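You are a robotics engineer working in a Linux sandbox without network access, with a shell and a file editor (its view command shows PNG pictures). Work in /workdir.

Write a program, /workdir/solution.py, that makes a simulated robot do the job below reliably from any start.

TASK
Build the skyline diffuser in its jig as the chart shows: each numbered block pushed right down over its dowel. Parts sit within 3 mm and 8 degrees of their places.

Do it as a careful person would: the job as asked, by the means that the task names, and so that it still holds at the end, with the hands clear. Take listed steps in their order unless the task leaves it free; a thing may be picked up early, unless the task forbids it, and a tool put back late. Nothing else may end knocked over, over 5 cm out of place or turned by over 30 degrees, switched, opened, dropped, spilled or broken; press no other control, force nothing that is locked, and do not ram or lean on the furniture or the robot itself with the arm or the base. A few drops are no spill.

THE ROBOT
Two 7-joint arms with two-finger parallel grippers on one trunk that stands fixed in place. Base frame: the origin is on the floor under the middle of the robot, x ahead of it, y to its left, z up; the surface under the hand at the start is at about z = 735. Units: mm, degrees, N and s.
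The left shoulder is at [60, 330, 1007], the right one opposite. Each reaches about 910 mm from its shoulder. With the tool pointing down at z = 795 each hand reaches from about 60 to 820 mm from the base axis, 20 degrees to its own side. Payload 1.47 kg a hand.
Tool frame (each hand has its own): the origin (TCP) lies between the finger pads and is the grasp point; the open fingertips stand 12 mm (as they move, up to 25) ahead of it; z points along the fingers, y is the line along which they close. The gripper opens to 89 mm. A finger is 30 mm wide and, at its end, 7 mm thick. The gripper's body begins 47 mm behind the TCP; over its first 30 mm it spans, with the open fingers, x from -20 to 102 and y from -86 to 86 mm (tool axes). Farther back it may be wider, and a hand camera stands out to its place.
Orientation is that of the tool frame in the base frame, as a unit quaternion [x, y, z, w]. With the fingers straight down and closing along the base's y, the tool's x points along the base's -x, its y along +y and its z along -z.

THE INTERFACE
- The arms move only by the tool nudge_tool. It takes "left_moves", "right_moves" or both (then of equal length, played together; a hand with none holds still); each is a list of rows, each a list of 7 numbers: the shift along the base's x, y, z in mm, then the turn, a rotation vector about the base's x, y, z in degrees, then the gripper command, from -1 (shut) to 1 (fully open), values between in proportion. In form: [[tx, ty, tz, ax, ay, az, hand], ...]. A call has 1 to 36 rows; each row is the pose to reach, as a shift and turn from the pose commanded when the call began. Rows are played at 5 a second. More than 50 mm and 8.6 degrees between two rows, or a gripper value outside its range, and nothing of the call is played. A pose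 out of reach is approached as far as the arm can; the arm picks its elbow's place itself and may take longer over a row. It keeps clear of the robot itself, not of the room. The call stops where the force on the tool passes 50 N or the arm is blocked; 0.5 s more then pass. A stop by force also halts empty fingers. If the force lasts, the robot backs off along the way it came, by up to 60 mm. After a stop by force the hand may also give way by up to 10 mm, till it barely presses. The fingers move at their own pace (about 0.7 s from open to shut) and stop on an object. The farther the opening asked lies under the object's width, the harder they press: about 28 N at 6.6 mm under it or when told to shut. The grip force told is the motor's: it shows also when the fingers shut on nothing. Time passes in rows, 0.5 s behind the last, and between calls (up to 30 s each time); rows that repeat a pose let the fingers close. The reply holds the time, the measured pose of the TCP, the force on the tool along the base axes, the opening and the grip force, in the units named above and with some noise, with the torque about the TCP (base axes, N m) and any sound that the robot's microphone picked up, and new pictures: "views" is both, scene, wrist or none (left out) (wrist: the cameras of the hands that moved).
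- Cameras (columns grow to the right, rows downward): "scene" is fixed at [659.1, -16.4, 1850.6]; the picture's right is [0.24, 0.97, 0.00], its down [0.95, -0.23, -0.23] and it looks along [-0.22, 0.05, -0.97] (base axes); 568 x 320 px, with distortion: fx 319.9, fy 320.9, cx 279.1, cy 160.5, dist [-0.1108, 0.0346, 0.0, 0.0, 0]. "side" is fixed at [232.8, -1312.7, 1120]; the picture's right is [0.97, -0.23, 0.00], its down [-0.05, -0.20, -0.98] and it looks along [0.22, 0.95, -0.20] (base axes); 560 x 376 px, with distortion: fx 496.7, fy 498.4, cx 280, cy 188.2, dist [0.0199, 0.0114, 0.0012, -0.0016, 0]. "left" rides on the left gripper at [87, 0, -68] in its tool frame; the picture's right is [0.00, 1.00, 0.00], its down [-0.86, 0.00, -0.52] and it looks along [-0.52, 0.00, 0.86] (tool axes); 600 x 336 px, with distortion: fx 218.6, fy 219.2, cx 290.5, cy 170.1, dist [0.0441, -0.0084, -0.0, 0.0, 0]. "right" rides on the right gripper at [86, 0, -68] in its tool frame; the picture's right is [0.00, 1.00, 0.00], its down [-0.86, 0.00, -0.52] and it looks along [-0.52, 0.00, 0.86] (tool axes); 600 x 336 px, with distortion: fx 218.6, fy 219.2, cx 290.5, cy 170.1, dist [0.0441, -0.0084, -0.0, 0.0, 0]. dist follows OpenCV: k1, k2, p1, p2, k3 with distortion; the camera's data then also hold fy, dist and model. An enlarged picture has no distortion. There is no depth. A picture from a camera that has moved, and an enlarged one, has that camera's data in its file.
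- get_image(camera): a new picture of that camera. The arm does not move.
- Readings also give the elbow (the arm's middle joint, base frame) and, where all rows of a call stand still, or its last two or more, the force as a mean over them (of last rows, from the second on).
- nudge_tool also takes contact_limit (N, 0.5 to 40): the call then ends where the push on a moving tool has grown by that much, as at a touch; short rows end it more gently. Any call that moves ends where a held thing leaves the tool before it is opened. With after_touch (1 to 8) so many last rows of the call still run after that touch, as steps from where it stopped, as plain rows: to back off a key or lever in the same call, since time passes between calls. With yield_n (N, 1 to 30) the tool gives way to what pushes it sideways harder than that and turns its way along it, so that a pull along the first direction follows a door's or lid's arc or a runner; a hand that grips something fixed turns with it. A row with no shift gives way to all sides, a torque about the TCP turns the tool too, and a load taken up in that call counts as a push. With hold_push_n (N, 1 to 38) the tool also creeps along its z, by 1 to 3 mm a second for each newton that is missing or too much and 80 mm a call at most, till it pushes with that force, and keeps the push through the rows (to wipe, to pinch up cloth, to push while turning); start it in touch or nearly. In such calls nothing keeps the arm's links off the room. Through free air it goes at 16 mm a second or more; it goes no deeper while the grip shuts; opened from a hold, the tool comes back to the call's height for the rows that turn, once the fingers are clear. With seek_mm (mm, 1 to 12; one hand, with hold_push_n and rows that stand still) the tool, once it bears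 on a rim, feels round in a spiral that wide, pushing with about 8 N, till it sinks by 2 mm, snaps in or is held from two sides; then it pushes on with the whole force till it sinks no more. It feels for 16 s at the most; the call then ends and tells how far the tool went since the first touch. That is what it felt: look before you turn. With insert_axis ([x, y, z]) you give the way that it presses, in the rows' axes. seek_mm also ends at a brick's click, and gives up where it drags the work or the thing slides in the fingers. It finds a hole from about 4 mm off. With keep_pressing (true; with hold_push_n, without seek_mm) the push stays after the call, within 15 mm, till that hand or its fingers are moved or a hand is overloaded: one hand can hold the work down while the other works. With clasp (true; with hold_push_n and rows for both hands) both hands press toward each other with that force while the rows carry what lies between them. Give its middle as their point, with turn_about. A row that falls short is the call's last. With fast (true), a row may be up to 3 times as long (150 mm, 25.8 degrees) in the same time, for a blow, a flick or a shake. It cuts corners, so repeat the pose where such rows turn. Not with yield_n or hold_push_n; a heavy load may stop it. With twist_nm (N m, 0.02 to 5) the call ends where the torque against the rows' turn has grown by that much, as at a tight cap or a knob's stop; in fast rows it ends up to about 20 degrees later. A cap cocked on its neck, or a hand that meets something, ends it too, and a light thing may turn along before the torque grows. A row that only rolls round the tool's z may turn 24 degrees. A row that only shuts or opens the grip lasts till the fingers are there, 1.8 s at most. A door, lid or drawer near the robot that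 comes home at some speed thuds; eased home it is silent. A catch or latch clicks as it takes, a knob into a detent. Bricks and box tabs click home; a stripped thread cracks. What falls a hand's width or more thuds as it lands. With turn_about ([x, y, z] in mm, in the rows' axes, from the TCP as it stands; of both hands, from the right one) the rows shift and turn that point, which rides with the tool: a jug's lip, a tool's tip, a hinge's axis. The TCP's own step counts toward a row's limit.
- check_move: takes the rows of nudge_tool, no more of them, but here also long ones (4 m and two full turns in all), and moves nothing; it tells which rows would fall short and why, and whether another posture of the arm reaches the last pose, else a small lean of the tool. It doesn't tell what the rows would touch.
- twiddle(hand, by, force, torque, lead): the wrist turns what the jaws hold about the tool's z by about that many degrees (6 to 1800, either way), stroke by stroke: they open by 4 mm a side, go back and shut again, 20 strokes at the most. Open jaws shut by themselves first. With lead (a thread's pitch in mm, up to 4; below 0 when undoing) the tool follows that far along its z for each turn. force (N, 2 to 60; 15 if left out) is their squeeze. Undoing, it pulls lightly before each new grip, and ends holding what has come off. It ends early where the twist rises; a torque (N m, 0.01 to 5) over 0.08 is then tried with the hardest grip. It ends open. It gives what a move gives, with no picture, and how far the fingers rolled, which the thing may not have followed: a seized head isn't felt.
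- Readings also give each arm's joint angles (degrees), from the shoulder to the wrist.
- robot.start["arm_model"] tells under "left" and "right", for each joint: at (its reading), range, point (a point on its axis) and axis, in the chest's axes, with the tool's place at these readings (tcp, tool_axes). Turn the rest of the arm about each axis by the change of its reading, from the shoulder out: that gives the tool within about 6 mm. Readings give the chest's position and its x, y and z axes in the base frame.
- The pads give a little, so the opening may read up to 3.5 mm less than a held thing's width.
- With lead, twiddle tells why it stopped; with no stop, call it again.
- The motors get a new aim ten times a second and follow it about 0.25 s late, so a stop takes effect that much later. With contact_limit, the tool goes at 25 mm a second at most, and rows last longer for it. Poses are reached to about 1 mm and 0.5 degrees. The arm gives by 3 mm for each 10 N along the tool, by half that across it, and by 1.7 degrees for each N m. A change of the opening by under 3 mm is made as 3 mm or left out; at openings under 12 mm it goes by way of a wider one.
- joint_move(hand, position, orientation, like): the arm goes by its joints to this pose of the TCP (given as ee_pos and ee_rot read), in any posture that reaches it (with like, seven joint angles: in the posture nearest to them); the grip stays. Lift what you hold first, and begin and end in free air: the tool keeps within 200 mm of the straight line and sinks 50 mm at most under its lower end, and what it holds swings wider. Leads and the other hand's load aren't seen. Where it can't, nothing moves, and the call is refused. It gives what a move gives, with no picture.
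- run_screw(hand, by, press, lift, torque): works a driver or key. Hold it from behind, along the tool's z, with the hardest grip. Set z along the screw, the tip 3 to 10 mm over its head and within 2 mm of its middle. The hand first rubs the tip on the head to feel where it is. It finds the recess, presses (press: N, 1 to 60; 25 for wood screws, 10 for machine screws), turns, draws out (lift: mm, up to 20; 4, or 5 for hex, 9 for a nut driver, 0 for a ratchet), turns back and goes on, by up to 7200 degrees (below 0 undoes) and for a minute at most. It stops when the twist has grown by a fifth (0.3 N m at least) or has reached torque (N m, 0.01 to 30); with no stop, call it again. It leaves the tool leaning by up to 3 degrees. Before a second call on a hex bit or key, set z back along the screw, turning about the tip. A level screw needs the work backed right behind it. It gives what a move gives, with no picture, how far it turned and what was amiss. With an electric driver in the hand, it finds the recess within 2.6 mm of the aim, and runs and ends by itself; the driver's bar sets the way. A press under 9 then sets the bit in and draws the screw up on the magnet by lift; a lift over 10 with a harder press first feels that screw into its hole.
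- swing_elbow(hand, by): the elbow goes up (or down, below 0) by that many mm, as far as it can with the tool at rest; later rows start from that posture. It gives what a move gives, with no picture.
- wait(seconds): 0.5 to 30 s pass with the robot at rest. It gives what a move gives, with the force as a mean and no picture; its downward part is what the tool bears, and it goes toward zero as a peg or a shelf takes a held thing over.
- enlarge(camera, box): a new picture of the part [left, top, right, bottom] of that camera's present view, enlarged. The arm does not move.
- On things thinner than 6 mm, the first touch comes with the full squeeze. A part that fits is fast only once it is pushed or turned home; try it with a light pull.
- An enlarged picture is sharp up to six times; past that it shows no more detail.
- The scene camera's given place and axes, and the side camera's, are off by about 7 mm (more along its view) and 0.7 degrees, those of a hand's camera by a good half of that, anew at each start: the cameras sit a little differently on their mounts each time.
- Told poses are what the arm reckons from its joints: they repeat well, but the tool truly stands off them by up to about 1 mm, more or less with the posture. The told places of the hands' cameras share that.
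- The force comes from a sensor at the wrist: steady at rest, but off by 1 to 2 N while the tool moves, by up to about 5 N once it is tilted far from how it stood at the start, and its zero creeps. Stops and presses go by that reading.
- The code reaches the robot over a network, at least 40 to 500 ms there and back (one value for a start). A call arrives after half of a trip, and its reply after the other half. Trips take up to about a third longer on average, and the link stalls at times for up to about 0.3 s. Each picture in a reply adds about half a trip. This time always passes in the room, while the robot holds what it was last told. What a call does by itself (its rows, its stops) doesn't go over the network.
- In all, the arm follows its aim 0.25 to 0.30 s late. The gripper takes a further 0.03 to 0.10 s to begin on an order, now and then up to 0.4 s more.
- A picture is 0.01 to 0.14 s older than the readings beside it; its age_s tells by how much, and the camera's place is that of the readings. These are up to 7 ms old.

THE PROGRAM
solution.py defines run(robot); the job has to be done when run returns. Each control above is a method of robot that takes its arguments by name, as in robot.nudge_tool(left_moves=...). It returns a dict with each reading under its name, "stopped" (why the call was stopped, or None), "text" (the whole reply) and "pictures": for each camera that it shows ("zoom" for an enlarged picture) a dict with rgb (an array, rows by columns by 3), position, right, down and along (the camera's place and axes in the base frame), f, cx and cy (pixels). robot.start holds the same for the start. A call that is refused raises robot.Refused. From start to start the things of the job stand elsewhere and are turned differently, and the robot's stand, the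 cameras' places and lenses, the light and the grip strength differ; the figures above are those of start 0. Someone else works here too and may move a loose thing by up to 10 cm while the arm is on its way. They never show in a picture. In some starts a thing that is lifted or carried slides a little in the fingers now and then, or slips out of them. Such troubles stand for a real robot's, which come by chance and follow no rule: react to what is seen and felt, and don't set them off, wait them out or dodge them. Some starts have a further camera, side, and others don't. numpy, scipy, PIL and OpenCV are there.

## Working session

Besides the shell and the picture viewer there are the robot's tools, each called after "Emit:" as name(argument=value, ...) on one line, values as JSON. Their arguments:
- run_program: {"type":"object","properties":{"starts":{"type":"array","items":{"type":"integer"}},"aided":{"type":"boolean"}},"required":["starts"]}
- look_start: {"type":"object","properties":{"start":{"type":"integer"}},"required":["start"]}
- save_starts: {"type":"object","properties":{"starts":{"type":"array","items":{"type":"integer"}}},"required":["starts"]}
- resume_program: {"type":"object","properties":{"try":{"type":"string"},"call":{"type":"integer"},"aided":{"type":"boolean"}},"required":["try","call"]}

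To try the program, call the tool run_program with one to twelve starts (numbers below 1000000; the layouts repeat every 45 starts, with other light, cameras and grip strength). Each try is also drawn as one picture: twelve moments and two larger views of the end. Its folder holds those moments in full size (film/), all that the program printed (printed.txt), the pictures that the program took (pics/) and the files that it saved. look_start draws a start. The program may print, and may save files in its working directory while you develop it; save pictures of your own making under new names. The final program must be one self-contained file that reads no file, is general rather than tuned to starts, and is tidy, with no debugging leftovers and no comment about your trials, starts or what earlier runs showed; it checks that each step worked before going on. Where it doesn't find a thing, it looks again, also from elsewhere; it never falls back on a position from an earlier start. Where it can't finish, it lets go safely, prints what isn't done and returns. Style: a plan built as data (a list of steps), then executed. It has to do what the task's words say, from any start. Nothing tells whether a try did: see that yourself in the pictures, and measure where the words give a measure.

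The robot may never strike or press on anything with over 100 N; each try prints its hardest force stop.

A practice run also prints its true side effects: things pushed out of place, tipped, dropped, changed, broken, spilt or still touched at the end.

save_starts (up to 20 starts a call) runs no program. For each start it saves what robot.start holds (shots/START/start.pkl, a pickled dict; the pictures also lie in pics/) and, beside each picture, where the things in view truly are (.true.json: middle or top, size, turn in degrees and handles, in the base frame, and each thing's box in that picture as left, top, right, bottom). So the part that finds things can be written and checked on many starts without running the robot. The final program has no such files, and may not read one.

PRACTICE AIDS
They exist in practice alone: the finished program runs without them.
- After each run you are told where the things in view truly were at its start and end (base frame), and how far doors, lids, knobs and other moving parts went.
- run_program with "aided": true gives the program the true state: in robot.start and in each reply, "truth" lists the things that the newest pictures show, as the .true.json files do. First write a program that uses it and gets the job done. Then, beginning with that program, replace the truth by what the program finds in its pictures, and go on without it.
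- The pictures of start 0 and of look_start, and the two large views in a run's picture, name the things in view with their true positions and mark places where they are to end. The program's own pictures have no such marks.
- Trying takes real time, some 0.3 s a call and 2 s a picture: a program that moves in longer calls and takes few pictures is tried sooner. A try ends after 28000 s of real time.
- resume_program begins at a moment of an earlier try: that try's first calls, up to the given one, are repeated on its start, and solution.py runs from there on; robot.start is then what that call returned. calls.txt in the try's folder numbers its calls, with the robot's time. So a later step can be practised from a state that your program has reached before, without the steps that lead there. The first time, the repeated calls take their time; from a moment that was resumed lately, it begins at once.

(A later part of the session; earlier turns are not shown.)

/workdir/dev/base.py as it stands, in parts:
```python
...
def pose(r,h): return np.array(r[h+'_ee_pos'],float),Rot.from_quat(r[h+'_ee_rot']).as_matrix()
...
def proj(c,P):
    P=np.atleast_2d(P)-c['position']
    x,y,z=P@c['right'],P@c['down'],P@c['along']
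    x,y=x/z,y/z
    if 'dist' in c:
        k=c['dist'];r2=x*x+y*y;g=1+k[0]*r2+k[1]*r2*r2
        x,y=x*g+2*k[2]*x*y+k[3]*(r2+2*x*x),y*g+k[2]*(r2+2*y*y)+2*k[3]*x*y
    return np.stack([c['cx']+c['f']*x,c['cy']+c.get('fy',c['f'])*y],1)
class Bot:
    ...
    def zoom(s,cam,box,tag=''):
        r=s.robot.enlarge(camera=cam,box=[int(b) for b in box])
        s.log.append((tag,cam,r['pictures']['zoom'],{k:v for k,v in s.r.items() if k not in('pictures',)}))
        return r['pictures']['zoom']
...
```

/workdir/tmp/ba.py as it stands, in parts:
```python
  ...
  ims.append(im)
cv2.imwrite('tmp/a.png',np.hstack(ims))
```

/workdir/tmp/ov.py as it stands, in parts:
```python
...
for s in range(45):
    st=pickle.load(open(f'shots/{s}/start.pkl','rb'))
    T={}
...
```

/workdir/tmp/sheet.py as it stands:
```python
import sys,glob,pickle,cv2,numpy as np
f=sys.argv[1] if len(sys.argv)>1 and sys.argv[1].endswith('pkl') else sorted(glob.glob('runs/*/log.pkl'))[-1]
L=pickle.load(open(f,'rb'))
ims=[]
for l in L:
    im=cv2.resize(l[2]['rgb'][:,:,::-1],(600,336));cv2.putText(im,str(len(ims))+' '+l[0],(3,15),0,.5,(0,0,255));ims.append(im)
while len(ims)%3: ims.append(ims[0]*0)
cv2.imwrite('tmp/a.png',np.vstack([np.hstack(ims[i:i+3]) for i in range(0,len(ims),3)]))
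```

Emit:
run_program(starts=[0], aided=true)

```text
start 0: the program ran to its end; ended at 132 s after 97 calls; force stops 0; side effects: none; picture: runs/008_start0/film.png
truly, at the start (base frame, mm): birch diffuser block middle [476.0, 369.0, 790.0], turned -6.0 degrees; birch diffuser block middle [471.0, 213.0, 750.0], turned 107.0 degrees; walnut diffuser block middle [382.0, 168.0, 785.0], turned -100.0 degrees; cherry diffuser block middle [331.0, -96.0, 755.0], turned 148.0 degrees; oak diffuser block middle [400.0, -269.0, 780.0], turned -81.0 degrees; oak diffuser block middle [423.0, -439.0, 760.0], turned 97.0 degrees; oak diffuser block middle [559.0, 405.0, 800.0], turned -110.0 degrees; walnut diffuser block middle [548.0, 265.0, 805.0], turned 161.0 degrees; cherry diffuser block middle [548.0, 127.0, 795.0], turned -21.0 degrees; birch diffuser block middle [492.0, -203.0, 770.0], turned 145.0 degrees; walnut diffuser block middle [532.0, -321.0, 765.0], turned -53.0 degrees; cherry diffuser block middle [463.0, -329.0, 775.0], turned -90.0 degrees; diffuser board middle [505.0, -20.0, 747.0], turned -90.0 degrees; diffuser chart middle [755.0, -270.0, 868.0], turned -82.0 degrees
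truly, at the end (base frame, mm): birch diffuser block middle [476.0, 369.0, 790.0], turned -6.0 degrees; birch diffuser block middle [471.0, 213.0, 750.0], turned 107.0 degrees; walnut diffuser block middle [382.0, 168.0, 785.0], turned -100.0 degrees; cherry diffuser block middle [331.0, -96.0, 755.0], turned 148.0 degrees; oak diffuser block middle [514.0, -40.0, 792.0], turned -90.0 degrees; oak diffuser block middle [423.0, -439.0, 760.0], turned 97.0 degrees; oak diffuser block middle [559.0, 405.0, 800.0], turned -110.0 degrees; walnut diffuser block middle [548.0, 265.0, 805.0], turned 161.0 degrees; cherry diffuser block middle [548.0, 127.0, 795.0], turned -21.0 degrees; birch diffuser block middle [492.0, -203.0, 770.0], turned 145.0 degrees; walnut diffuser block middle [532.0, -321.0, 765.0], turned -53.0 degrees; cherry diffuser block middle [463.0, -329.0, 775.0], turned -90.0 degrees; diffuser board middle [504.0, -20.0, 747.0], turned -90.0 degrees; diffuser chart middle [755.0, -270.0, 868.0], turned -82.0 degrees; leaflet middle [791.0, 220.0, 868.0], turned 90.0 degrees
.0, -0.2, -1.2] None T [0.02, 0.0, 0.0] w 40.0 None []
off [0, 3]
right t 101.8 err [ 0.1 -0.3 -0.5] [ 0.23 -0.34 -0.34] F [0.2, 0.2, -1.0] w 40.0 27.7 stop None
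right t 102.8 err [ 0.  -0.2  0.8] [0.34 0.   0.11] F [-0.1, -0.6, -1.0] w 40.0 28.0 stop None
  t 105.0 [515.4, -39.1, 846.5] F [0.0, -0.9, -0.5] None T [-0.1, 0.01, -0.01] w 40.0 stopped in row 7 (right hand): the force on the tool changed by as much as was asked; the commanded pose now lies on the row's line, as far along as the tool got ["stopped in row 7 (right hand): the force on the tool changed by as much as was asked; the commanded pose now lies on the row's line, as far along as the tool got"]
  t 106.2 [515.3, -38.7, 846.9] F [-0.1, -0.6, 0.0] [-0.3, -0.68, 0.07] T [-0.04, -0.02, 0.0] w 40.0 None []
  t 108.0 [515.0, -38.3, 866.9] F [-0.2, 0.0, -1.3] None T [0.0, -0.03, -0.01] w 40.0 None []
off [-3, 0]
right t 109.1 err [-0.3  0.7 -0.1] [-0.    0.11  0.11] F [0.1, -0.2, -1.0] w 40.0 28.1 stop None
right t 110.1 err [ 0.6 -0.9 -0.3] [-0.    0.11  0.11] F [-0.2, 0.0, -0.9] w 40.0 28.2 stop None
  t 112.8 [513.7, -40.5, 836.9] F [1.0, 0.4, 4.5] None T [0.02, -0.15, -0.01] w 40.0 None []
  t 114.0 [513.7, -40.5, 836.9] F [1.0, 0.4, 4.5] [1.01, 0.42, 4.43] T [0.03, -0.15, -0.01] w 40.0 None []
  t 115.9 [511.8, -41.1, 852.8] F [0.2, -0.2, -1.2] None T [0.02, 0.03, -0.01] w 40.0 None []
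right t 116.8 err [ 0.3 -0.6  0.5] [-0.11 -0.23  0.11] F [-0.1, -0.1, -0.8] w 40.0 27.9 stop None
seek
  t 119.2 [518.3, -41.1, 849.2] F [0.0, -0.3, 0.0] None T [0.04, 0.0, -0.01] w 40.0 stopped in row 9 (right hand): the force on the tool changed by as much as was asked; the commanded pose now lies on the row's line, as far along as the tool got ["stopped in row 9 (right hand): the force on the tool changed by as much as was asked; the commanded pose now lies on the row's line, as far along as the tool got"]
  t 128.6 [514.4, -39.8, 836.8] F [-0.2, -0.5, 0.8] [-0.48, -1.02, 6.69] T [0.01, -0.02, -0.02] w 40.0 stopped in row 5 (right hand): it sank and bears again, or is held from two sides; the commanded pose is now the measured one ['the right tool went since the first touch: [-4.4, 1.3, -12.3]', 'stopped in row 5 (right hand): it sank and bears again, or is held from two sides; the commanded pose is now the measured one']
right t 130.4 err [0. 0. 0.] [-0.    0.11 -0.  ] F [-0.1, -0.2, 0.0] w 61.9 0.0 stop None
right t 131.8 err [-0.5 -0.7 -0.9] [ 0.11 -0.23 -0.  ] F [-0.1, -0.2, -0.3] w 61.9 0.0 stop None
```

```bash
cd /workdir; python3 tmp/sheet.py; cat runs/008*/printed.txt | cut -c1-260
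```

```text
left t 1.7 err [-0.1  0.5 -0.7] [-0.23  0.   -0.11] F [-0.1, -0.5, 0.0] w 88.9 0.1 stop None
right t 6.8 err [-0.6  0.   0.1] [0.22 0.13 0.06] F [0.1, 0.1, 0.2] w 60.1 0.0 stop None
right t 8.2 err [ 0.4 -0.3  0.4] [-0.35  0.09 -0.05] F [0.2, -0.3, -0.4] w 60.1 0.1 stop None
right t 9.9 err [0.  0.1 0.1] [ 0.13 -0.22  0.  ] F [-0.3, -0.3, -0.3] w 40.0 28.0 stop None
right t 11.4 err [-0.1  0.7 -0.3] [ 0.    0.   -0.05] F [0.2, -0.4, -0.8] w 40.0 27.9 stop None
right t 14.2 err [ 0.4 -1.   0.7] [ 0.   -0.11  0.34] F [-0.2, -0.2, -1.0] w 40.0 27.6 stop None
right t 16.3 err [ 0.   0.9 -1.1] [ 0.   -0.23 -0.23] F [-0.3, -0.1, -0.9] w 40.0 27.9 stop None
right t 17.3 err [ 0.1 -0.1  0.3] [ 0.23  0.34 -0.23] F [-0.2, -0.3, -1.3] w 40.0 27.9 stop None
seat z 837.5
  t 18.4 [515.2, -41.1, 851.3] F [-0.1, -0.4, -1.1] None T [0.06, -0.01, -0.01] w 40.0 None []
  t 19.6 [515.2, -41.2, 850.5] F [-0.1, -0.5, -1.0] None T [0.07, -0.02, -0.01] w 40.0 None []
  t 20.7 [514.8, -41.2, 849.4] F [-0.2, -0.2, -1.1] None T [0.03, -0.02, -0.01] w 40.0 None []
  t 21.9 [514.9, -40.9, 847.7] F [-0.2, -0.2, -1.0] None T [0.03, -0.02, -0.01] w 40.0 None []
  t 23.0 [514.8, -41.1, 846.6] F [0.4, -0.5, -0.7] None T [0.09, -0.02, -0.01] w 40.0 None []
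  t 24.2 [515.2, -41.0, 845.3] F [0.5, 0.0, -0.6] None T [0.0, -0.06, -0.01] w 40.0 None []
  t 25.3 [515.2, -41.0, 845.1] F [0.2, 0.0, -0.5] None T [0.0, -0.05, -0.01] w 40.0 None []
  t 26.5 [515.1, -41.1, 843.3] F [0.0, 0.0, -0.9] None T [0.01, -0.04, 0.0] w 40.0 None []
  t 27.6 [515.4, -41.2, 842.3] F [-0.2, -0.3, -0.7] None T [0.05, -0.04, 0.0] w 40.0 None []
  t 28.8 [515.3, -41.0, 840.9] F [0.1, -0.4, -0.6] None T [0.06, -0.01, 0.0] w 40.0 None []
  t 29.9 [515.3, -41.0, 839.5] F [0.2, -0.2, -0.6] None T [0.04, 0.0, 0.0] w 40.0 None []
  t 31.1 [515.1, -41.1, 838.3] F [0.0, -0.6, -0.7] None T [0.09, -0.03, 0.0] w 40.0 None []
  t 32.2 [515.1, -41.1, 837.2] F [-0.3, -0.6, 0.2] None T [0.06, -0.03, -0.01] w 40.0 None []
  t 33.4 [515.1, -41.0, 837.2] F [-0.8, -0.7, 2.5] None T [0.02, -0.03, -0.02] w 40.0 None []
  t 34.5 [515.2, -40.9, 837.1] F [-1.3, -0.9, 4.5] None T [-0.04, -0.02, -0.02] w 40.0 None []
  t 35.7 [515.4, -40.7, 837.1] F [-1.7, -1.1, 6.3] None T [-0.1, 0.03, -0.04] w 40.0 None []
  t 36.8 [515.5, -40.5, 837.2] F [-1.4, -1.5, 7.5] None T [-0.16, -0.02, -0.01] w 40.0 None []
  t 38.0 [515.7, -40.6, 837.2] F [-2.4, -0.7, 9.3] None T [-0.14, 0.04, -0.04] w 40.0 None []
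  t 39.1 [515.7, -40.5, 837.1] F [-1.9, -1.2, 10.3] None T [-0.13, 0.02, -0.02] w 40.0 None []
  t 40.3 [515.8, -40.5, 837.1] F [-3.2, -2.1, 14.0] None T [-0.14, 0.08, 0.0] w 40.0 None []
  t 41.8 [515.8, -40.5, 837.1] F [-2.0, -1.3, 10.5] None T [-0.09, -0.02, 0.0] w 40.0 None []
  t 42.9 [515.8, -40.5, 837.1] F [-0.3, -0.2, 6.9] None T [-0.06, -0.05, 0.0] w 40.0 None []
  t 44.0 [515.6, -40.8, 837.1] F [1.3, 0.4, 3.5] None T [0.07, -0.1, 0.02] w 40.0 None []
  t 45.2 [515.2, -40.9, 837.2] F [0.6, -0.3, 0.9] None T [0.03, -0.07, 0.0] w 40.0 None []
  t 46.4 [515.2, -40.8, 838.7] F [-0.2, -0.5, -0.8] None T [0.07, -0.05, -0.01] w 40.0 None []
  t 47.5 [515.1, -41.0, 840.7] F [-0.3, -0.4, -1.0] None T [0.06, -0.05, -0.01] w 40.0 None []
  t 48.7 [515.1, -40.9, 842.6] F [0.1, -0.2, -0.9] None T [0.03, 0.01, -0.01] w 40.0 None []
  t 49.8 [515.0, -40.9, 845.0] F [0.1, -0.2, -1.2] None T [0.02, 0.02, -0.01] w 40.0 None []
  t 51.0 [515.1, -40.8, 846.8] F [-0.2, -0.1, -1.0] None T [0.01, -0.03, -0.02] w 40.0 None []
  t 52.1 [514.9, -41.1, 849.4] F [0.1, -0.1, -1.0] None T [0.02, 0.01, -0.01] w 40.0 None []
  t 53.3 [514.8, -40.9, 851.0] F [0.0, -0.3, -1.3] None T [0.05, 0.0, -0.01] w 40.0 None []
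  t 54.4 [515.0, -41.2, 852.7] F [-0.3, -0.3, -1.2] None T [0.06, -0.03, -0.02] w 40.0 None []
  t 55.6 [514.7, -41.2, 855.0] F [-0.1, -0.5, -1.3] None T [0.07, -0.01, -0.02] w 40.0 None []
  t 56.7 [515.0, -41.0, 856.9] F [-0.1, -0.4, -1.3] None T [0.06, -0.01, -0.01] w 40.0 None []
off [1, 0]
right t 57.7 err [-0.1  0.   0.2] [ 0.   -0.23  0.34] F [-0.1, -0.1, -0.9] w 40.0 28.0 stop None
right t 58.6 err [ 0.  -0.3 -0.5] [ 0.11  0.34 -0.23] F [0.1, -0.2, -1.0] w 40.0 27.4 stop None
  t 61.4 [516.2, -41.1, 836.9] F [-2.9, -1.5, 5.7] None T [-0.07, 0.08, -0.03] w 40.0 None []
  t 62.5 [516.3, -41.1, 836.9] F [-2.8, -1.5, 5.6] [-2.89, -1.39, 5.69] T [-0.06, 0.07, -0.02] w 40.0 None []
  t 64.4 [515.8, -40.8, 853.3] F [-0.3, 0.0, -1.1] None T [-0.01, -0.04, -0.01] w 40.0 None []
off [2, 0]
right t 65.3 err [-0.3 -0.4 -0.3] [ 0.   -0.23 -0.23] F [-0.2, 0.0, -1.1] w 40.0 27.8 stop None
right t 66.5 err [0.9 0.6 0. ] [-0.46 -0.11  0.34] F [-0.1, -0.2, -0.9] w 40.0 28.3 stop None
  t 68.5 [518.3, -40.5, 848.9] F [-0.1, -0.4, 0.3] None T [0.01, 0.03, -0.01] w 40.0 stopped in row 7 (right hand): the force on the tool changed by as much as was asked; the commanded pose now lies on the row's line, as far along as the tool got ["stopped in 
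  t 69.7 [517.0, -40.1, 848.5] F [0.1, -0.3, -0.7] [0.15, -0.38, -0.19] T [0.04, 0.02, -0.01] w 40.0 None []
  t 71.6 [517.7, -40.3, 868.7] F [0.0, 0.1, -1.1] None T [-0.02, -0.01, -0.01] w 40.0 None []
off [3, 0]
right t 72.7 err [-0.2 -0.9  0.3] [ 0.57  0.34 -0.11] F [-0.1, -0.1, -0.9] w 40.0 27.5 stop None
right t 73.6 err [ 0.3  0.2 -0.2] [-0.11 -0.   -0.23] F [-0.2, -0.2, -0.9] w 40.0 27.9 stop None
  t 75.5 [518.6, -40.5, 848.8] F [0.3, -0.4, -0.2] None T [0.03, 0.06, -0.01] w 40.0 stopped in row 6 (right hand): the force on the tool changed by as much as was asked; the commanded pose now lies on the row's line, as far along as the tool got ["stopped in 
  t 76.7 [518.7, -40.5, 848.8] F [-0.2, -0.5, 0.1] [-0.21, -0.48, 0.15] T [0.02, 0.08, 0.0] w 40.0 None []
  t 78.5 [517.9, -40.9, 868.6] F [0.1, 0.0, -1.2] None T [0.0, 0.01, -0.01] w 40.0 None []
off [-2, 0]
right t 79.7 err [-0.2  0.7  0.1] [-0.11 -0.11  0.46] F [-0.4, -0.2, -1.2] w 40.0 27.3 stop None
right t 80.6 err [ 0.5 -0.8 -0.4] [-0.11 -0.11 -0.23] F [-0.3, -0.3, -1.1] w 40.0 28.1 stop None
  t 83.3 [514.0, -41.2, 837.0] F [-1.5, -1.9, 6.1] None T [0.02, 0.06, 0.0] w 40.0 None []
  t 84.5 [514.1, -41.2, 837.0] F [-1.4, -1.7, 6.0] [-1.45, -1.83, 5.93] T [0.02, 0.04, 0.0] w 40.0 None []
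  t 86.4 [513.6, -41.2, 853.8] F [-0.2, -0.3, -1.1] None T [0.03, -0.03, -0.01] w 40.0 None []
off [0, 2]
right t 87.3 err [-0.1 -0.5 -0.3] [-0.11 -0.   -0.23] F [0.0, -0.4, -1.0] w 40.0 27.5 stop None
right t 88.5 err [0.  1.1 0.1] [-0.    0.23  0.11] F [-0.2, -0.3, -0.9] w 40.0 27.6 stop None
  t 90.7 [514.8, -39.9, 845.3] F [-0.4, -1.5, -1.1] None T [-0.02, -0.01, 0.0] w 40.0 stopped in row 7 (right hand): the force on the tool changed by as much as was asked; the commanded pose now lies on the row's line, as far along as the tool got ["stopped in
  t 91.8 [514.9, -39.1, 846.2] F [-0.5, -2.6, -1.6] [-0.28, -2.09, -1.27] T [-0.13, 0.02, 0.0] w 40.0 None []
  t 93.7 [514.8, -38.7, 866.6] F [0.0, -0.1, -1.2] None T [0.01, -0.01, -0.01] w 40.0 None []
off [0, -2]
right t 94.6 err [ 0.5  0.3 -0.2] [-0.23  0.23  0.11] F [-0.1, 0.1, -0.9] w 40.0 27.4 stop None
right t 95.6 err [ 0.3  0.2 -0.1] [-0.23  0.23  0.11] F [-0.2, 0.3, -1.0] w 40.0 27.2 stop None
  t 97.5 [515.0, -43.0, 849.0] F [-0.2, -0.3, -0.2] None T [0.0, 0.01, 0.0] w 40.0 stopped in row 6 (right hand): the force on the tool changed by as much as was asked; the commanded pose now lies on the row's line, as far along as the tool got ["stopped in ro
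  t 98.7 [515.0, -42.9, 849.0] F [-0.3, -0.2, 0.1] [-0.27, -0.28, 0.11] T [-0.02, 0.0, 0.0] w 40.0 None []
  t 100.7 [514.7, -43.0, 869.1] F [0.0, -0.2, -1.2] None T [0.02, 0.0, 0.0] w 40.0 None []
off [0, 3]
right t 101.8 err [ 0.1 -0.3 -0.5] [ 0.23 -0.34 -0.34] F [0.2, 0.2, -1.0] w 40.0 27.7 stop None
right t 102.8 err [ 0.  -0.2  0.8] [0.34 0.   0.11] F [-0.1, -0.6, -1.0] w 40.0 28.0 stop None
  t 105.0 [515.4, -39.1, 846.5] F [0.0, -0.9, -0.5] None T [-0.1, 0.01, -0.01] w 40.0 stopped in row 7 (right hand): the force on the tool changed by as much as was asked; the commanded pose now lies on the row's line, as far along as the tool got ["stopped in
  t 106.2 [515.3, -38.7, 846.9] F [-0.1, -0.6, 0.0] [-0.3, -0.68, 0.07] T [-0.04, -0.02, 0.0] w 40.0 None []
  t 108.0 [515.0, -38.3, 866.9] F [-0.2, 0.0, -1.3] None T [0.0, -0.03, -0.01] w 40.0 None []
off [-3, 0]
right t 109.1 err [-0.3  0.7 -0.1] [-0.    0.11  0.11] F [0.1, -0.2, -1.0] w 40.0 28.1 stop None
right t 110.1 err [ 0.6 -0.9 -0.3] [-0.    0.11  0.11] F [-0.2, 0.0, -0.9] w 40.0 28.2 stop None
  t 112.8 [513.7, -40.5, 836.9] F [1.0, 0.4, 4.5] None T [0.02, -0.15, -0.01] w 40.0 None []
  t 114.0 [513.7, -40.5, 836.9] F [1.0, 0.4, 4.5] [1.01, 0.42, 4.43] T [0.03, -0.15, -0.01] w 40.0 None []
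  t 115.9 [511.8, -41.1, 852.8] F [0.2, -0.2, -1.2] None T [0.02, 0.03, -0.01] w 40.0 None []
right t 116.8 err [ 0.3 -0.6  0.5] [-0.11 -0.23  0.11] F [-0.1, -0.1, -0.8] w 40.0 27.9 stop None
seek
  t 119.2 [518.3, -41.1, 849.2] F [0.0, -0.3, 0.0] None T [0.04, 0.0, -0.01] w 40.0 stopped in row 9 (right hand): the force on the tool changed by as much as was asked; the commanded pose now lies on the row's line, as far along as the tool got ["stopped in r
  t 128.6 [514.4, -39.8, 836.8] F [-0.2, -0.5, 0.8] [-0.48, -1.02, 6.69] T [0.01, -0.02, -0.02] w 40.0 stopped in row 5 (right hand): it sank and bears again, or is held from two sides; the commanded pose is now the measured one ['the right tool went since the
right t 130.4 err [0. 0. 0.] [-0.    0.11 -0.  ] F [-0.1, -0.2, 0.0] w 61.9 0.0 stop None
right t 131.8 err [-0.5 -0.7 -0.9] [ 0.11 -0.23 -0.  ] F [-0.1, -0.2, -0.3] w 61.9 0.0 stop None
```

```bash
cd /workdir; cat > tmp/c.py <<'E'
import sys;sys.path.insert(0,'dev')
from base import *
import json,glob
for s in range(0,45,3):
    st=pickle.load(open(f'shots/{s}/start.pkl','rb'));o=[s]
    for h in('left','right'):
        c=st['pictures'][h];p,R=pose(st,h)
        o+=[c['rgb'].shape[:2],c['f'],c['cx'],c['cy'],c['dist'][:2],((c['position']-p)@R).round(1),(c['along']@R).round(2)]
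    c=st['pictures']['scene'];o+=[c['rgb'].shape[:2],c['f']]
    print(*o)
# top-down mosaics in the board frame
ims=[]
for s in (5,19,7,23,26,11):
    st=pickle.load(open(f'shots/{s}/start.pkl','rb'))
    B={5:(605,-120),19:(655,-170),7:(605,-70),23:(555,-120),26:(655,-20),11:(655,-20)}[s]
    c=st['pictures']['scene']
    u,v=np.meshgrid(np.arange(-700,800,1.7),np.arange(-450,330,1.7))
    q=proj(c,np.stack([B[0]-v,B[1]-u,0*u+735],-1).reshape(-1,3)).reshape(*u.shape,2).astype(np.float32)
    im=cv2.remap(c['rgb'][:,:,::-1],q[...,0],q[...,1],cv2.INTER_CUBIC)
    for k in range(-700,800,100):
        x=int((k+700)/1.7);y=int((k+450)/1.7);cv2.line(im,(x,0),(x,900),(0,160,0),1);cv2.line(im,(0,y),(900,y),(0,160,0),1);cv2.putText(im,str(-k),(x,12),0,.35,(0,0,255));cv2.putText(im,str(-k),(0,y),0,.35,(0,0,255))
    ims.append(im)
cv2.imwrite('tmp/a.png',np.vstack([np.hstack(ims[i:i+2]) for i in (0,2,4)]))
E
python3 tmp/c.py
```

```text
0 (336, 600) 218.6 290.5 170.1 [ 0.0441 -0.0084] [ 86.4  -0.3 -68. ] [-0.52  0.    0.86] (336, 600) 218.6 290.5 170.1 [ 0.0441 -0.0084] [ 86.6  -0.2 -67.9] [-0.52  0.    0.86] (320, 568) 319.9
3 (336, 600) 218.6 290.5 170.1 [ 0.0441 -0.0084] [ 86.    0.1 -68. ] [-0.52  0.    0.86] (336, 600) 218.6 290.5 170.1 [ 0.0441 -0.0084] [ 86.2  -0.4 -68.2] [-0.52  0.    0.86] (320, 568) 340.9
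6 (336, 600) 218.6 290.5 170.1 [ 0.0441 -0.0084] [ 86.4  -0.1 -68. ] [-0.52  0.    0.86] (336, 600) 218.6 290.5 170.1 [ 0.0441 -0.0084] [ 86.4  -0.2 -68. ] [-0.52  0.    0.85] (320, 568) 325.7
9 (336, 600) 218.6 290.5 170.1 [ 0.0441 -0.0084] [ 86.4  -0.2 -68.2] [-0.52  0.    0.86] (336, 600) 218.6 290.5 170.1 [ 0.0441 -0.0084] [ 86.5  -0.2 -68.1] [-0.52  0.    0.86] (320, 568) 356.6
12 (336, 600) 218.6 290.5 170.1 [ 0.0441 -0.0084] [ 86.9   0.1 -67.9] [-0.52  0.    0.86] (336, 600) 218.6 290.5 170.1 [ 0.0441 -0.0084] [ 87.   0. -68.] [-0.52  0.    0.86] (320, 568) 233.4
15 (336, 600) 218.6 290.5 170.1 [ 0.0441 -0.0084] [ 86.9  -0.  -68.1] [-0.52  0.    0.86] (336, 600) 218.6 290.5 170.1 [ 0.0441 -0.0084] [ 86.6  -0.  -67.7] [-0.52  0.    0.86] (320, 568) 297.7
18 (336, 600) 218.6 290.5 170.1 [ 0.0441 -0.0084] [ 86.5  -0.1 -68.2] [-0.52  0.    0.86] (336, 600) 218.6 290.5 170.1 [ 0.0441 -0.0084] [ 86.7   0.1 -68. ] [-0.52  0.    0.86] (320, 568) 238.4
21 (336, 600) 218.6 290.5 170.1 [ 0.0441 -0.0084] [ 88.6  -0.4 -66.5] [-0.52  0.    0.86] (336, 600) 218.6 290.5 170.1 [ 0.0441 -0.0084] [ 86.9   0.  -68. ] [-0.52 -0.    0.86] (320, 568) 207.3
24 (336, 600) 218.6 290.5 170.1 [ 0.0441 -0.0084] [ 86.4   0.  -68. ] [-0.52  0.    0.86] (336, 600) 218.6 290.5 170.1 [ 0.0441 -0.0084] [ 86.5  -0.4 -67.8] [-0.52  0.    0.86] (320, 568) 267.2
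27 (336, 600) 218.6 290.5 170.1 [ 0.0441 -0.0084] [ 86.7  -0.4 -68. ] [-0.52  0.    0.86] (336, 600) 218.6 290.5 170.1 [ 0.0441 -0.0084] [ 86.8  -0.  -67.7] [-0.52  0.    0.86] (320, 568) 268.7
30 (336, 600) 218.6 290.5 170.1 [ 0.0441 -0.0084] [ 86.3  -0.2 -67.9] [-0.52 -0.    0.86] (336, 600) 218.6 290.5 170.1 [ 0.0441 -0.0084] [ 86.2   0.1 -68.2] [-0.52 -0.    0.86] (320, 568) 241.7
33 (336, 600) 218.6 290.5 170.1 [ 0.0441 -0.0084] [ 86.5   0.2 -68.3] [-0.52  0.    0.86] (336, 600) 218.6 290.5 170.1 [ 0.0441 -0.0084] [ 86.3   0.1 -68. ] [-0.52  0.    0.86] (320, 568) 305.9
36 (336, 600) 218.6 290.5 170.1 [ 0.0441 -0.0084] [ 87.   -0.2 -68. ] [-0.52  0.    0.86] (336, 600) 218.6 290.5 170.1 [ 0.0441 -0.0084] [ 87.4  -0.2 -67.6] [-0.52  0.    0.86] (320, 568) 228.6
39 (336, 600) 218.6 290.5 170.1 [ 0.0441 -0.0084] [ 86.5   0.2 -68. ] [-0.52 -0.    0.86] (336, 600) 218.6 290.5 170.1 [ 0.0441 -0.0084] [ 87.9   0.1 -67.1] [-0.52 -0.    0.86] (320, 568) 304.6
42 (336, 600) 218.6 290.5 170.1 [ 0.0441 -0.0084] [ 86.6  -0.1 -68.3] [-0.52 -0.    0.86] (336, 600) 218.6 290.5 170.1 [ 0.0441 -0.0084] [ 86.5   0.  -67.7] [-0.52  0.    0.86] (320, 568) 323.0
```

View /workdir/tmp/a.png

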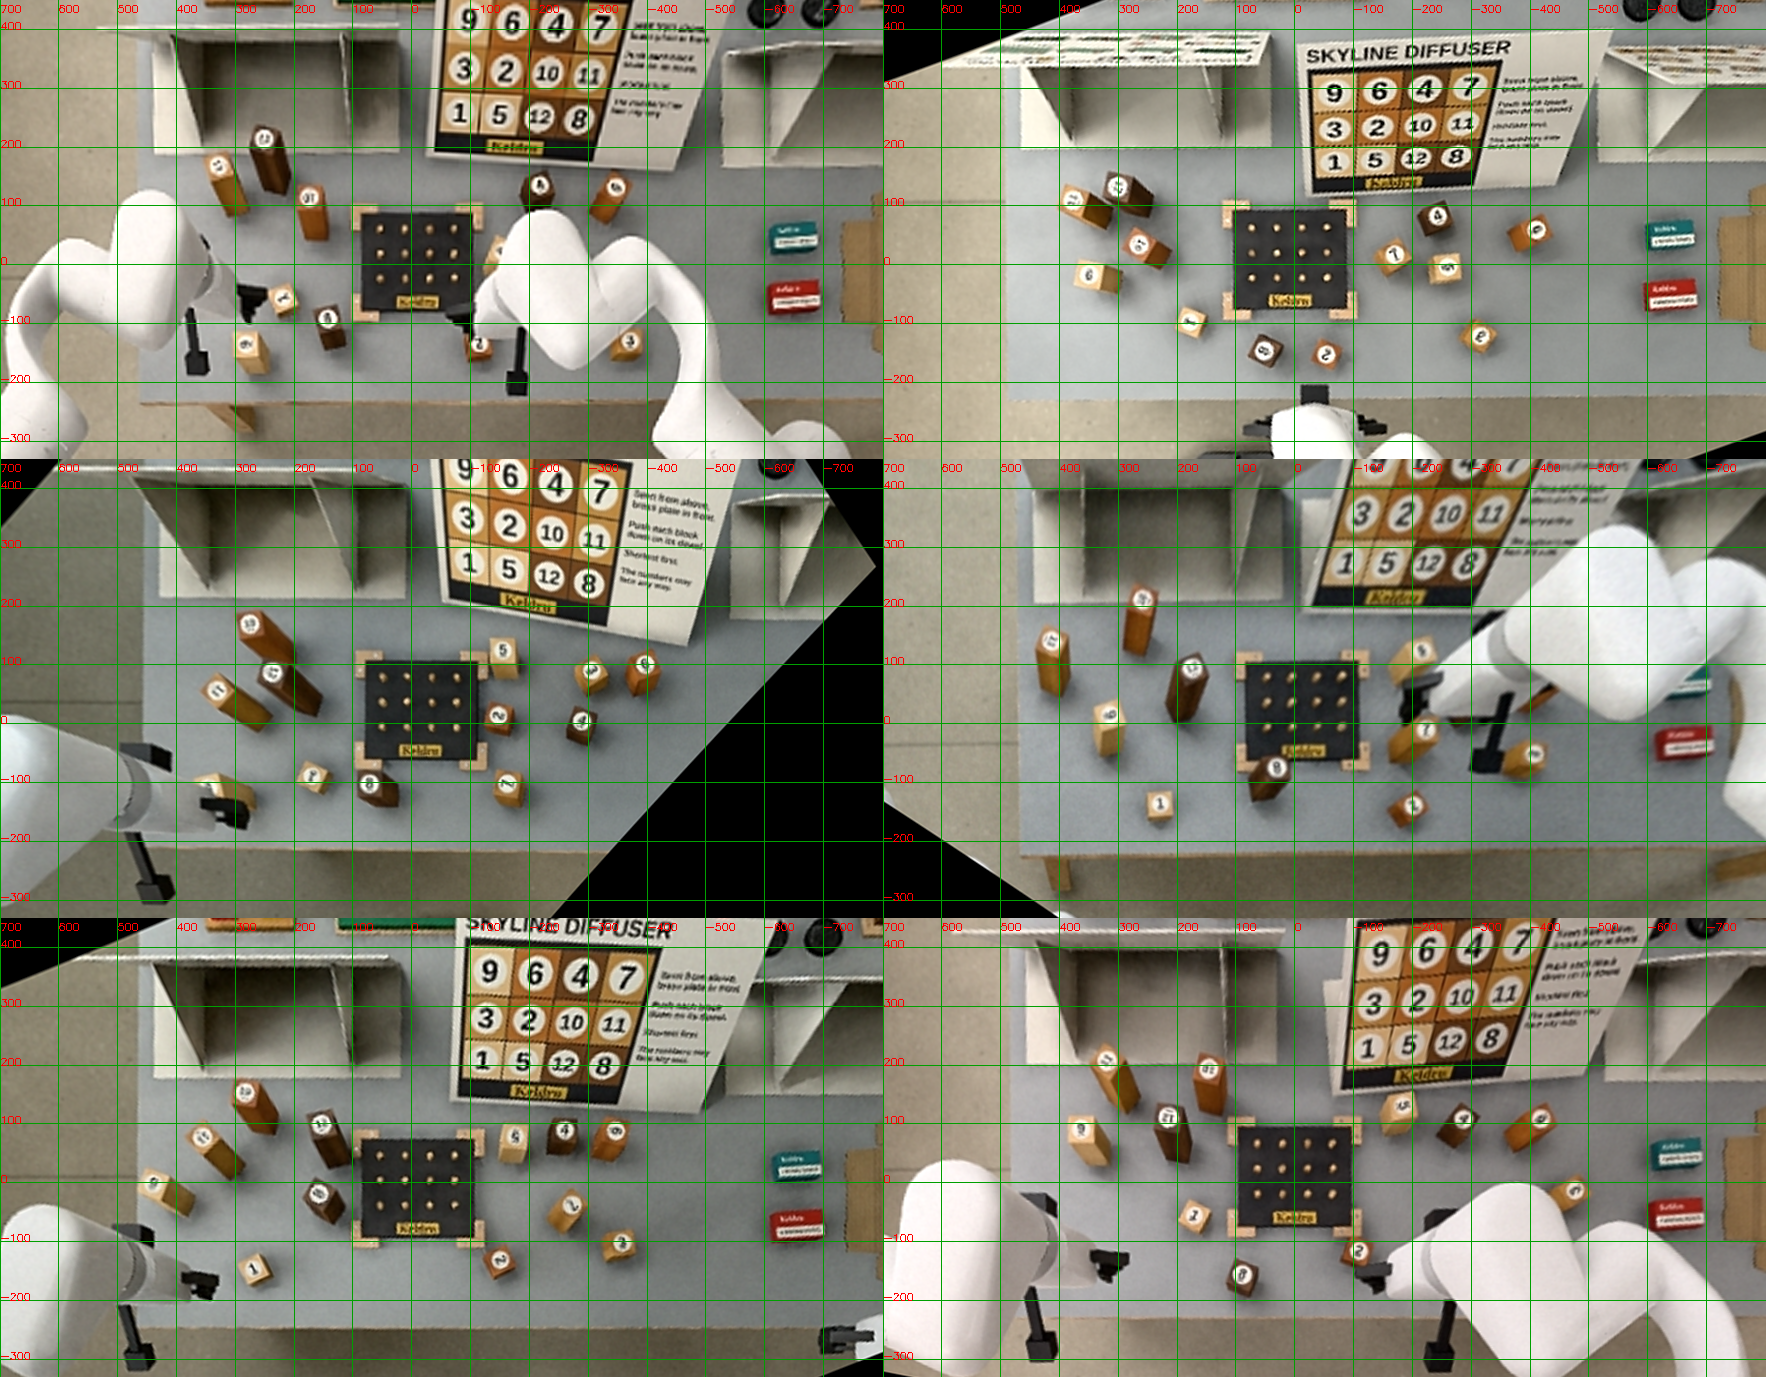

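View /workdir/tmp/b.png

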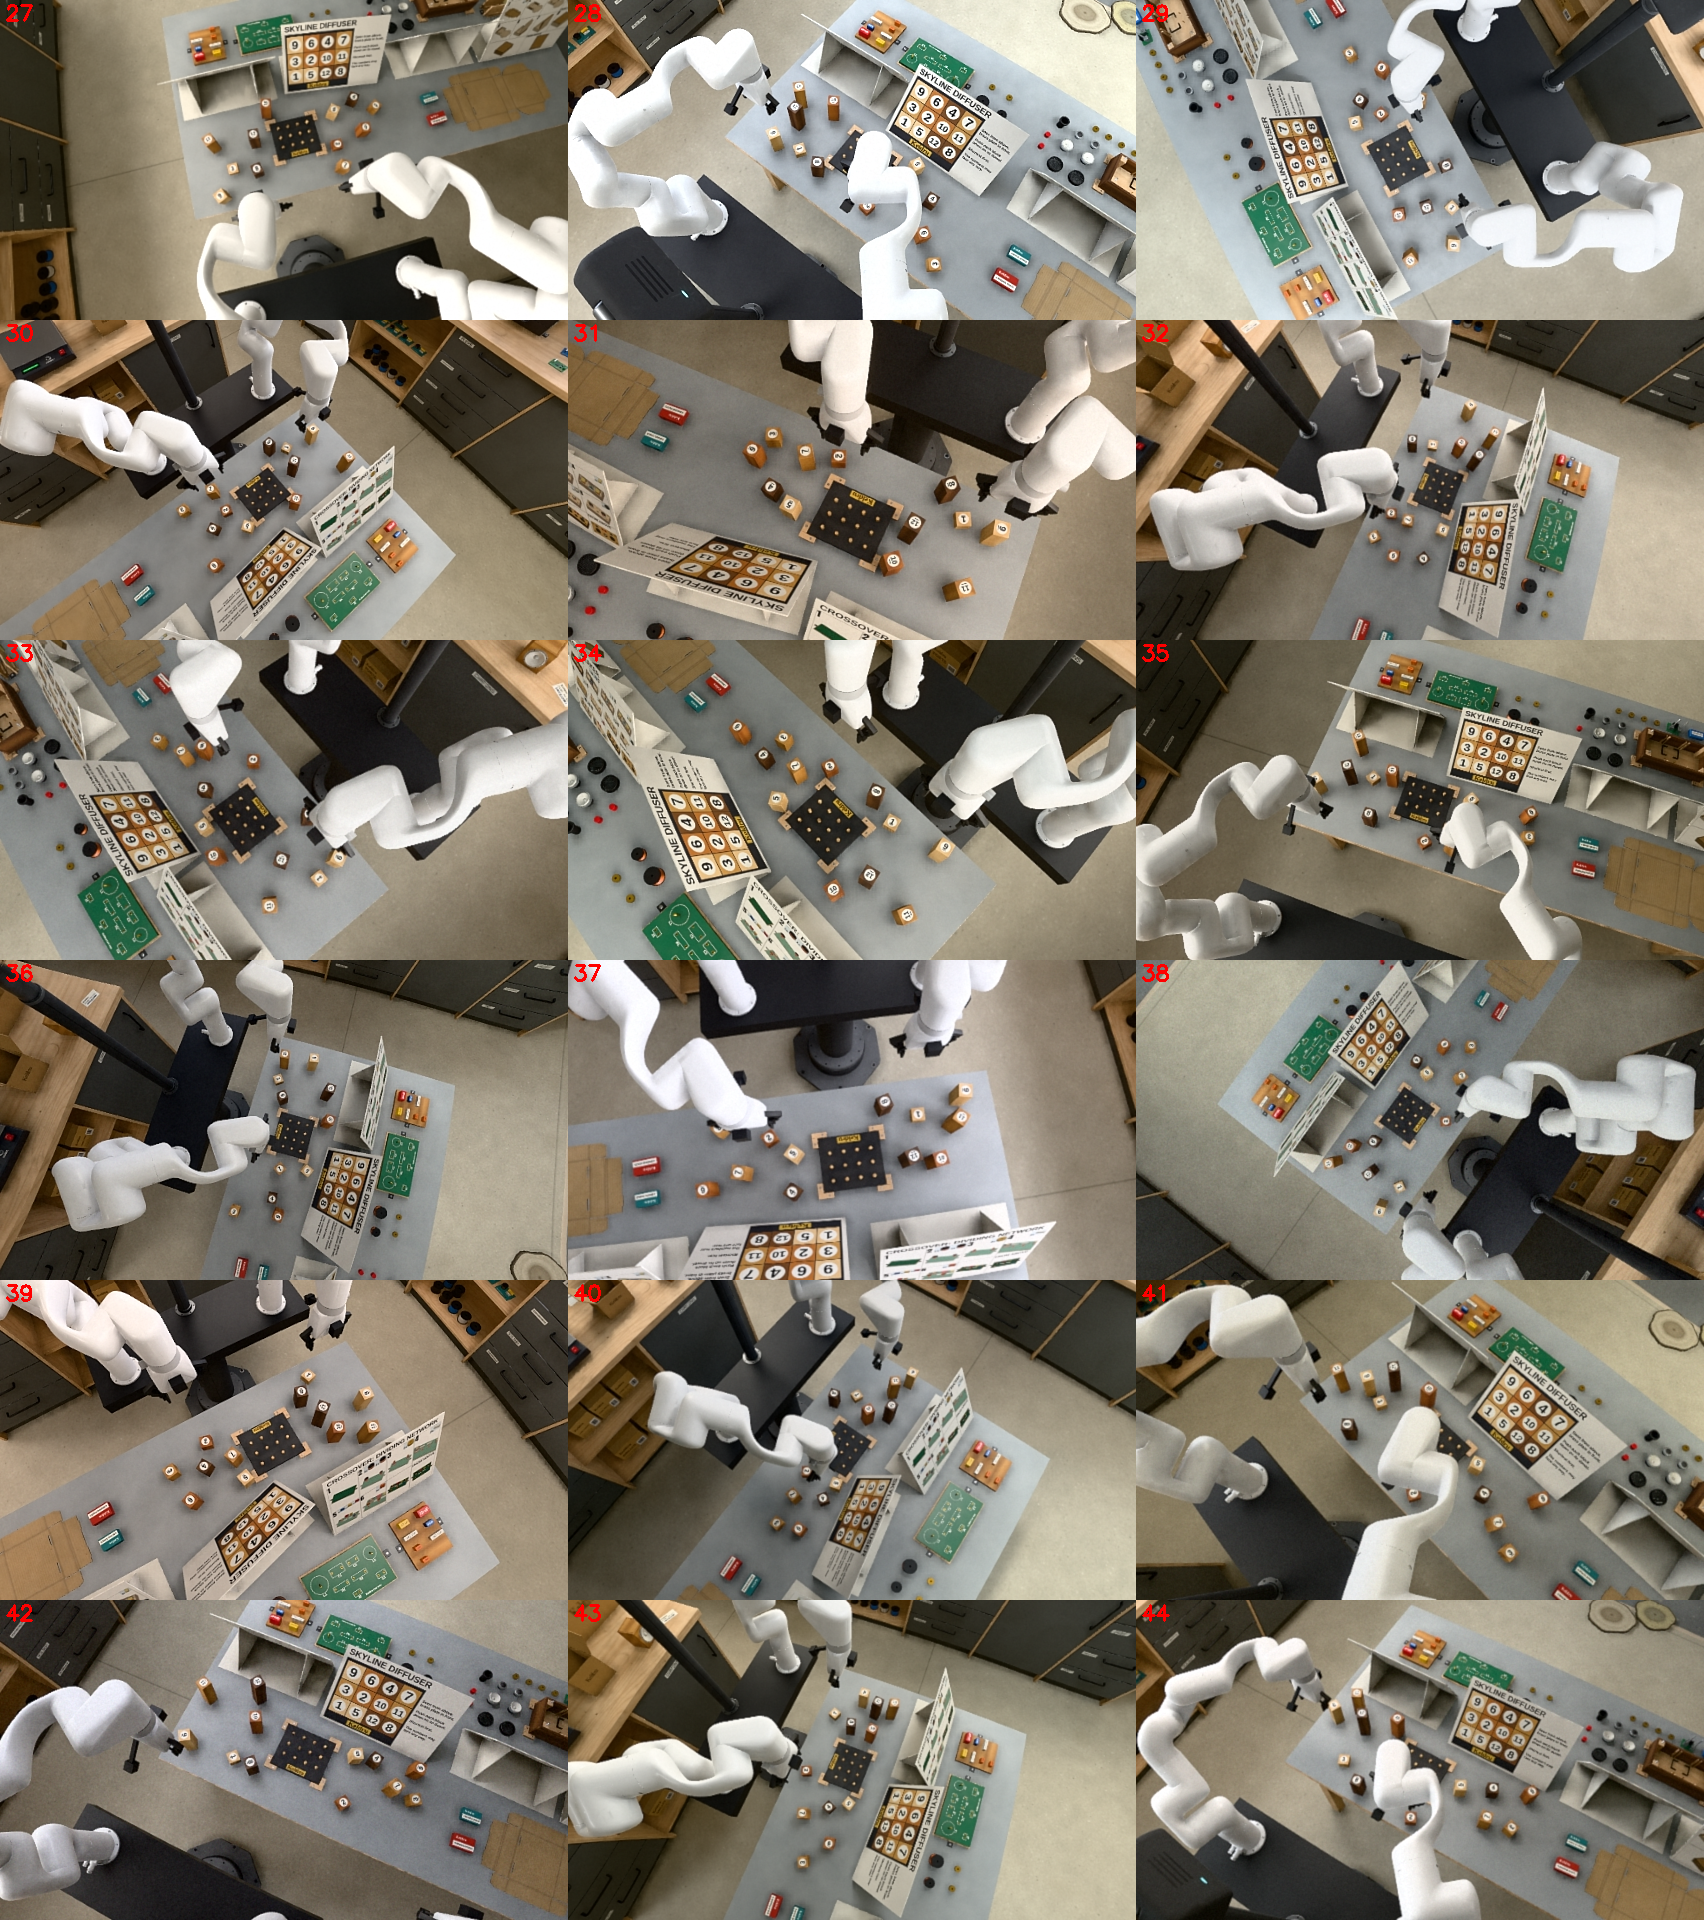

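```bash
cd /workdir; cat > tmp/k.py <<'E'
import sys;sys.path.insert(0,'dev')
from base import *
for s in range(45):
    st=pickle.load(open(f'shots/{s}/start.pkl','rb'))
    for h in('left','right'):
        q=st[h+'_joint angles'];p=st[h+'_ee_pos'];S=st['arm_model'][h]['point'][0]
        az=np.degrees(np.arctan2(p[1]-S[1],p[0]-S[0]))
        if abs(p[1])>450 or q[6]>0 or s<3 or q[6]<-168: print(s,h,p,q,'armaz %.0f'%az,st[h+'_elbow'],st[h+'_ee_rot'])
st=pickle.load(open('shots/0/start.pkl','rb'));m=st['arm_model']['right']
def fk(q):
    P=np.array(m['point']+[m['tcp']],float);A=np.array(m['axis'],float)
    for i in range(7):
        R=Rot.from_rotvec(A[i]*(q[i]-m['at'][i]),degrees=True).as_matrix()
        P[i+1:]=(P[i+1:]-P[i])@R.T+P[i];A[i+1:]=A[i+1:]@R.T
    return P
for q4 in (-3,10,20,30,40,50,60,90,120,150,181):
    q=list(m['at']);q[3]=q4;P=fk(q);print(q4,np.linalg.norm(P[4]-P[0]).round(1))
E
python3 tmp/k.py
```

```text
0 left [375.9, 270.0, 1077.1] [33.3, -32.2, -16.5, 126.9, -8.7, 84.3, -159.9] armaz -11 [-27.0, 405.0, 1281.8] [0.0, 1.0, 0.0, 0.0]
0 right [441.3, -138.4, 1045.4] [83.4, -16.7, -49.8, 114.6, -13.1, 76.8, -142.1] armaz 27 [93.9, -386.1, 1297.0] [0.0, 1.0, 0.0, 0.0]
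1 left [437.6, 148.9, 1005.3] [39.8, -11.2, -13.2, 122.2, -2.7, 68.8, -152.0] armaz -26 [63.2, 344.0, 1304.0] [-0.001, 1.0, 0.0, -0.001]
1 right [383.8, -258.1, 1081.4] [74.4, -43.2, -41.0, 123.2, -26.8, 91.8, -138.9] armaz 13 [46.9, -505.1, 1248.0] [0.001, 1.0, 0.0, 0.001]
2 left [387.5, 252.4, 1069.6] [81.7, -47.2, -44.9, 124.1, -31.3, 92.6, -134.1] armaz -13 [70.1, 522.9, 1234.2] [0.0, 1.0, -0.001, 0.002]
2 right [456.3, -77.1, 973.8] [28.0, -0.1, 4.5, 115.9, 0.0, 64.2, -147.4] armaz 33 [104.0, -302.0, 1300.0] [0.0, 1.0, 0.0, 0.0]
7 right [348.9, -607.3, 1003.5] [-40.3, -14.5, -3.2, 126.0, -0.8, 68.5, 137.0] armaz -44 [41.0, -316.8, 1303.9] [0.001, 1.0, 0.0, 0.0]
19 left [491.6, 613.2, 1028.1] [-8.5, 8.1, -26.8, 98.1, 3.8, 74.6, 143.9] armaz 33 [143.0, 366.1, 1289.9] [0.0, 1.0, 0.0, 0.0]
23 left [463.0, 652.4, 991.4] [-35.7, 8.0, -3.2, 103.3, 0.5, 68.7, 140.9] armaz 39 [134.0, 386.0, 1289.9] [0.001, 1.0, 0.0, 0.001]
26 right [379.3, -572.0, 1068.5] [-47.8, -15.5, 9.1, 116.1, 2.5, 79.2, 140.6] armaz -37 [47.1, -303.0, 1303.0] [0.0, 1.0, 0.0, 0.0]
28 left [405.0, 318.1, 1073.0] [26.4, -27.7, -18.8, 124.1, -8.7, 82.4, -169.2] armaz -2 [-15.2, 386.1, 1290.1] [0.0, 1.0, 0.0, 0.0]
42 right [314.0, -640.2, 1081.9] [-58.3, -15.2, 6.5, 113.7, 1.7, 81.3, 127.7] armaz -51 [50.9, -304.1, 1303.1] [0.0, 1.0, 0.0, 0.0]
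-3 632.4
10 644.7
20 648.6
30 647.6
40 641.6
50 630.9
60 615.4
90 541.6
120 431.4
150 293.0
181 134.1
```

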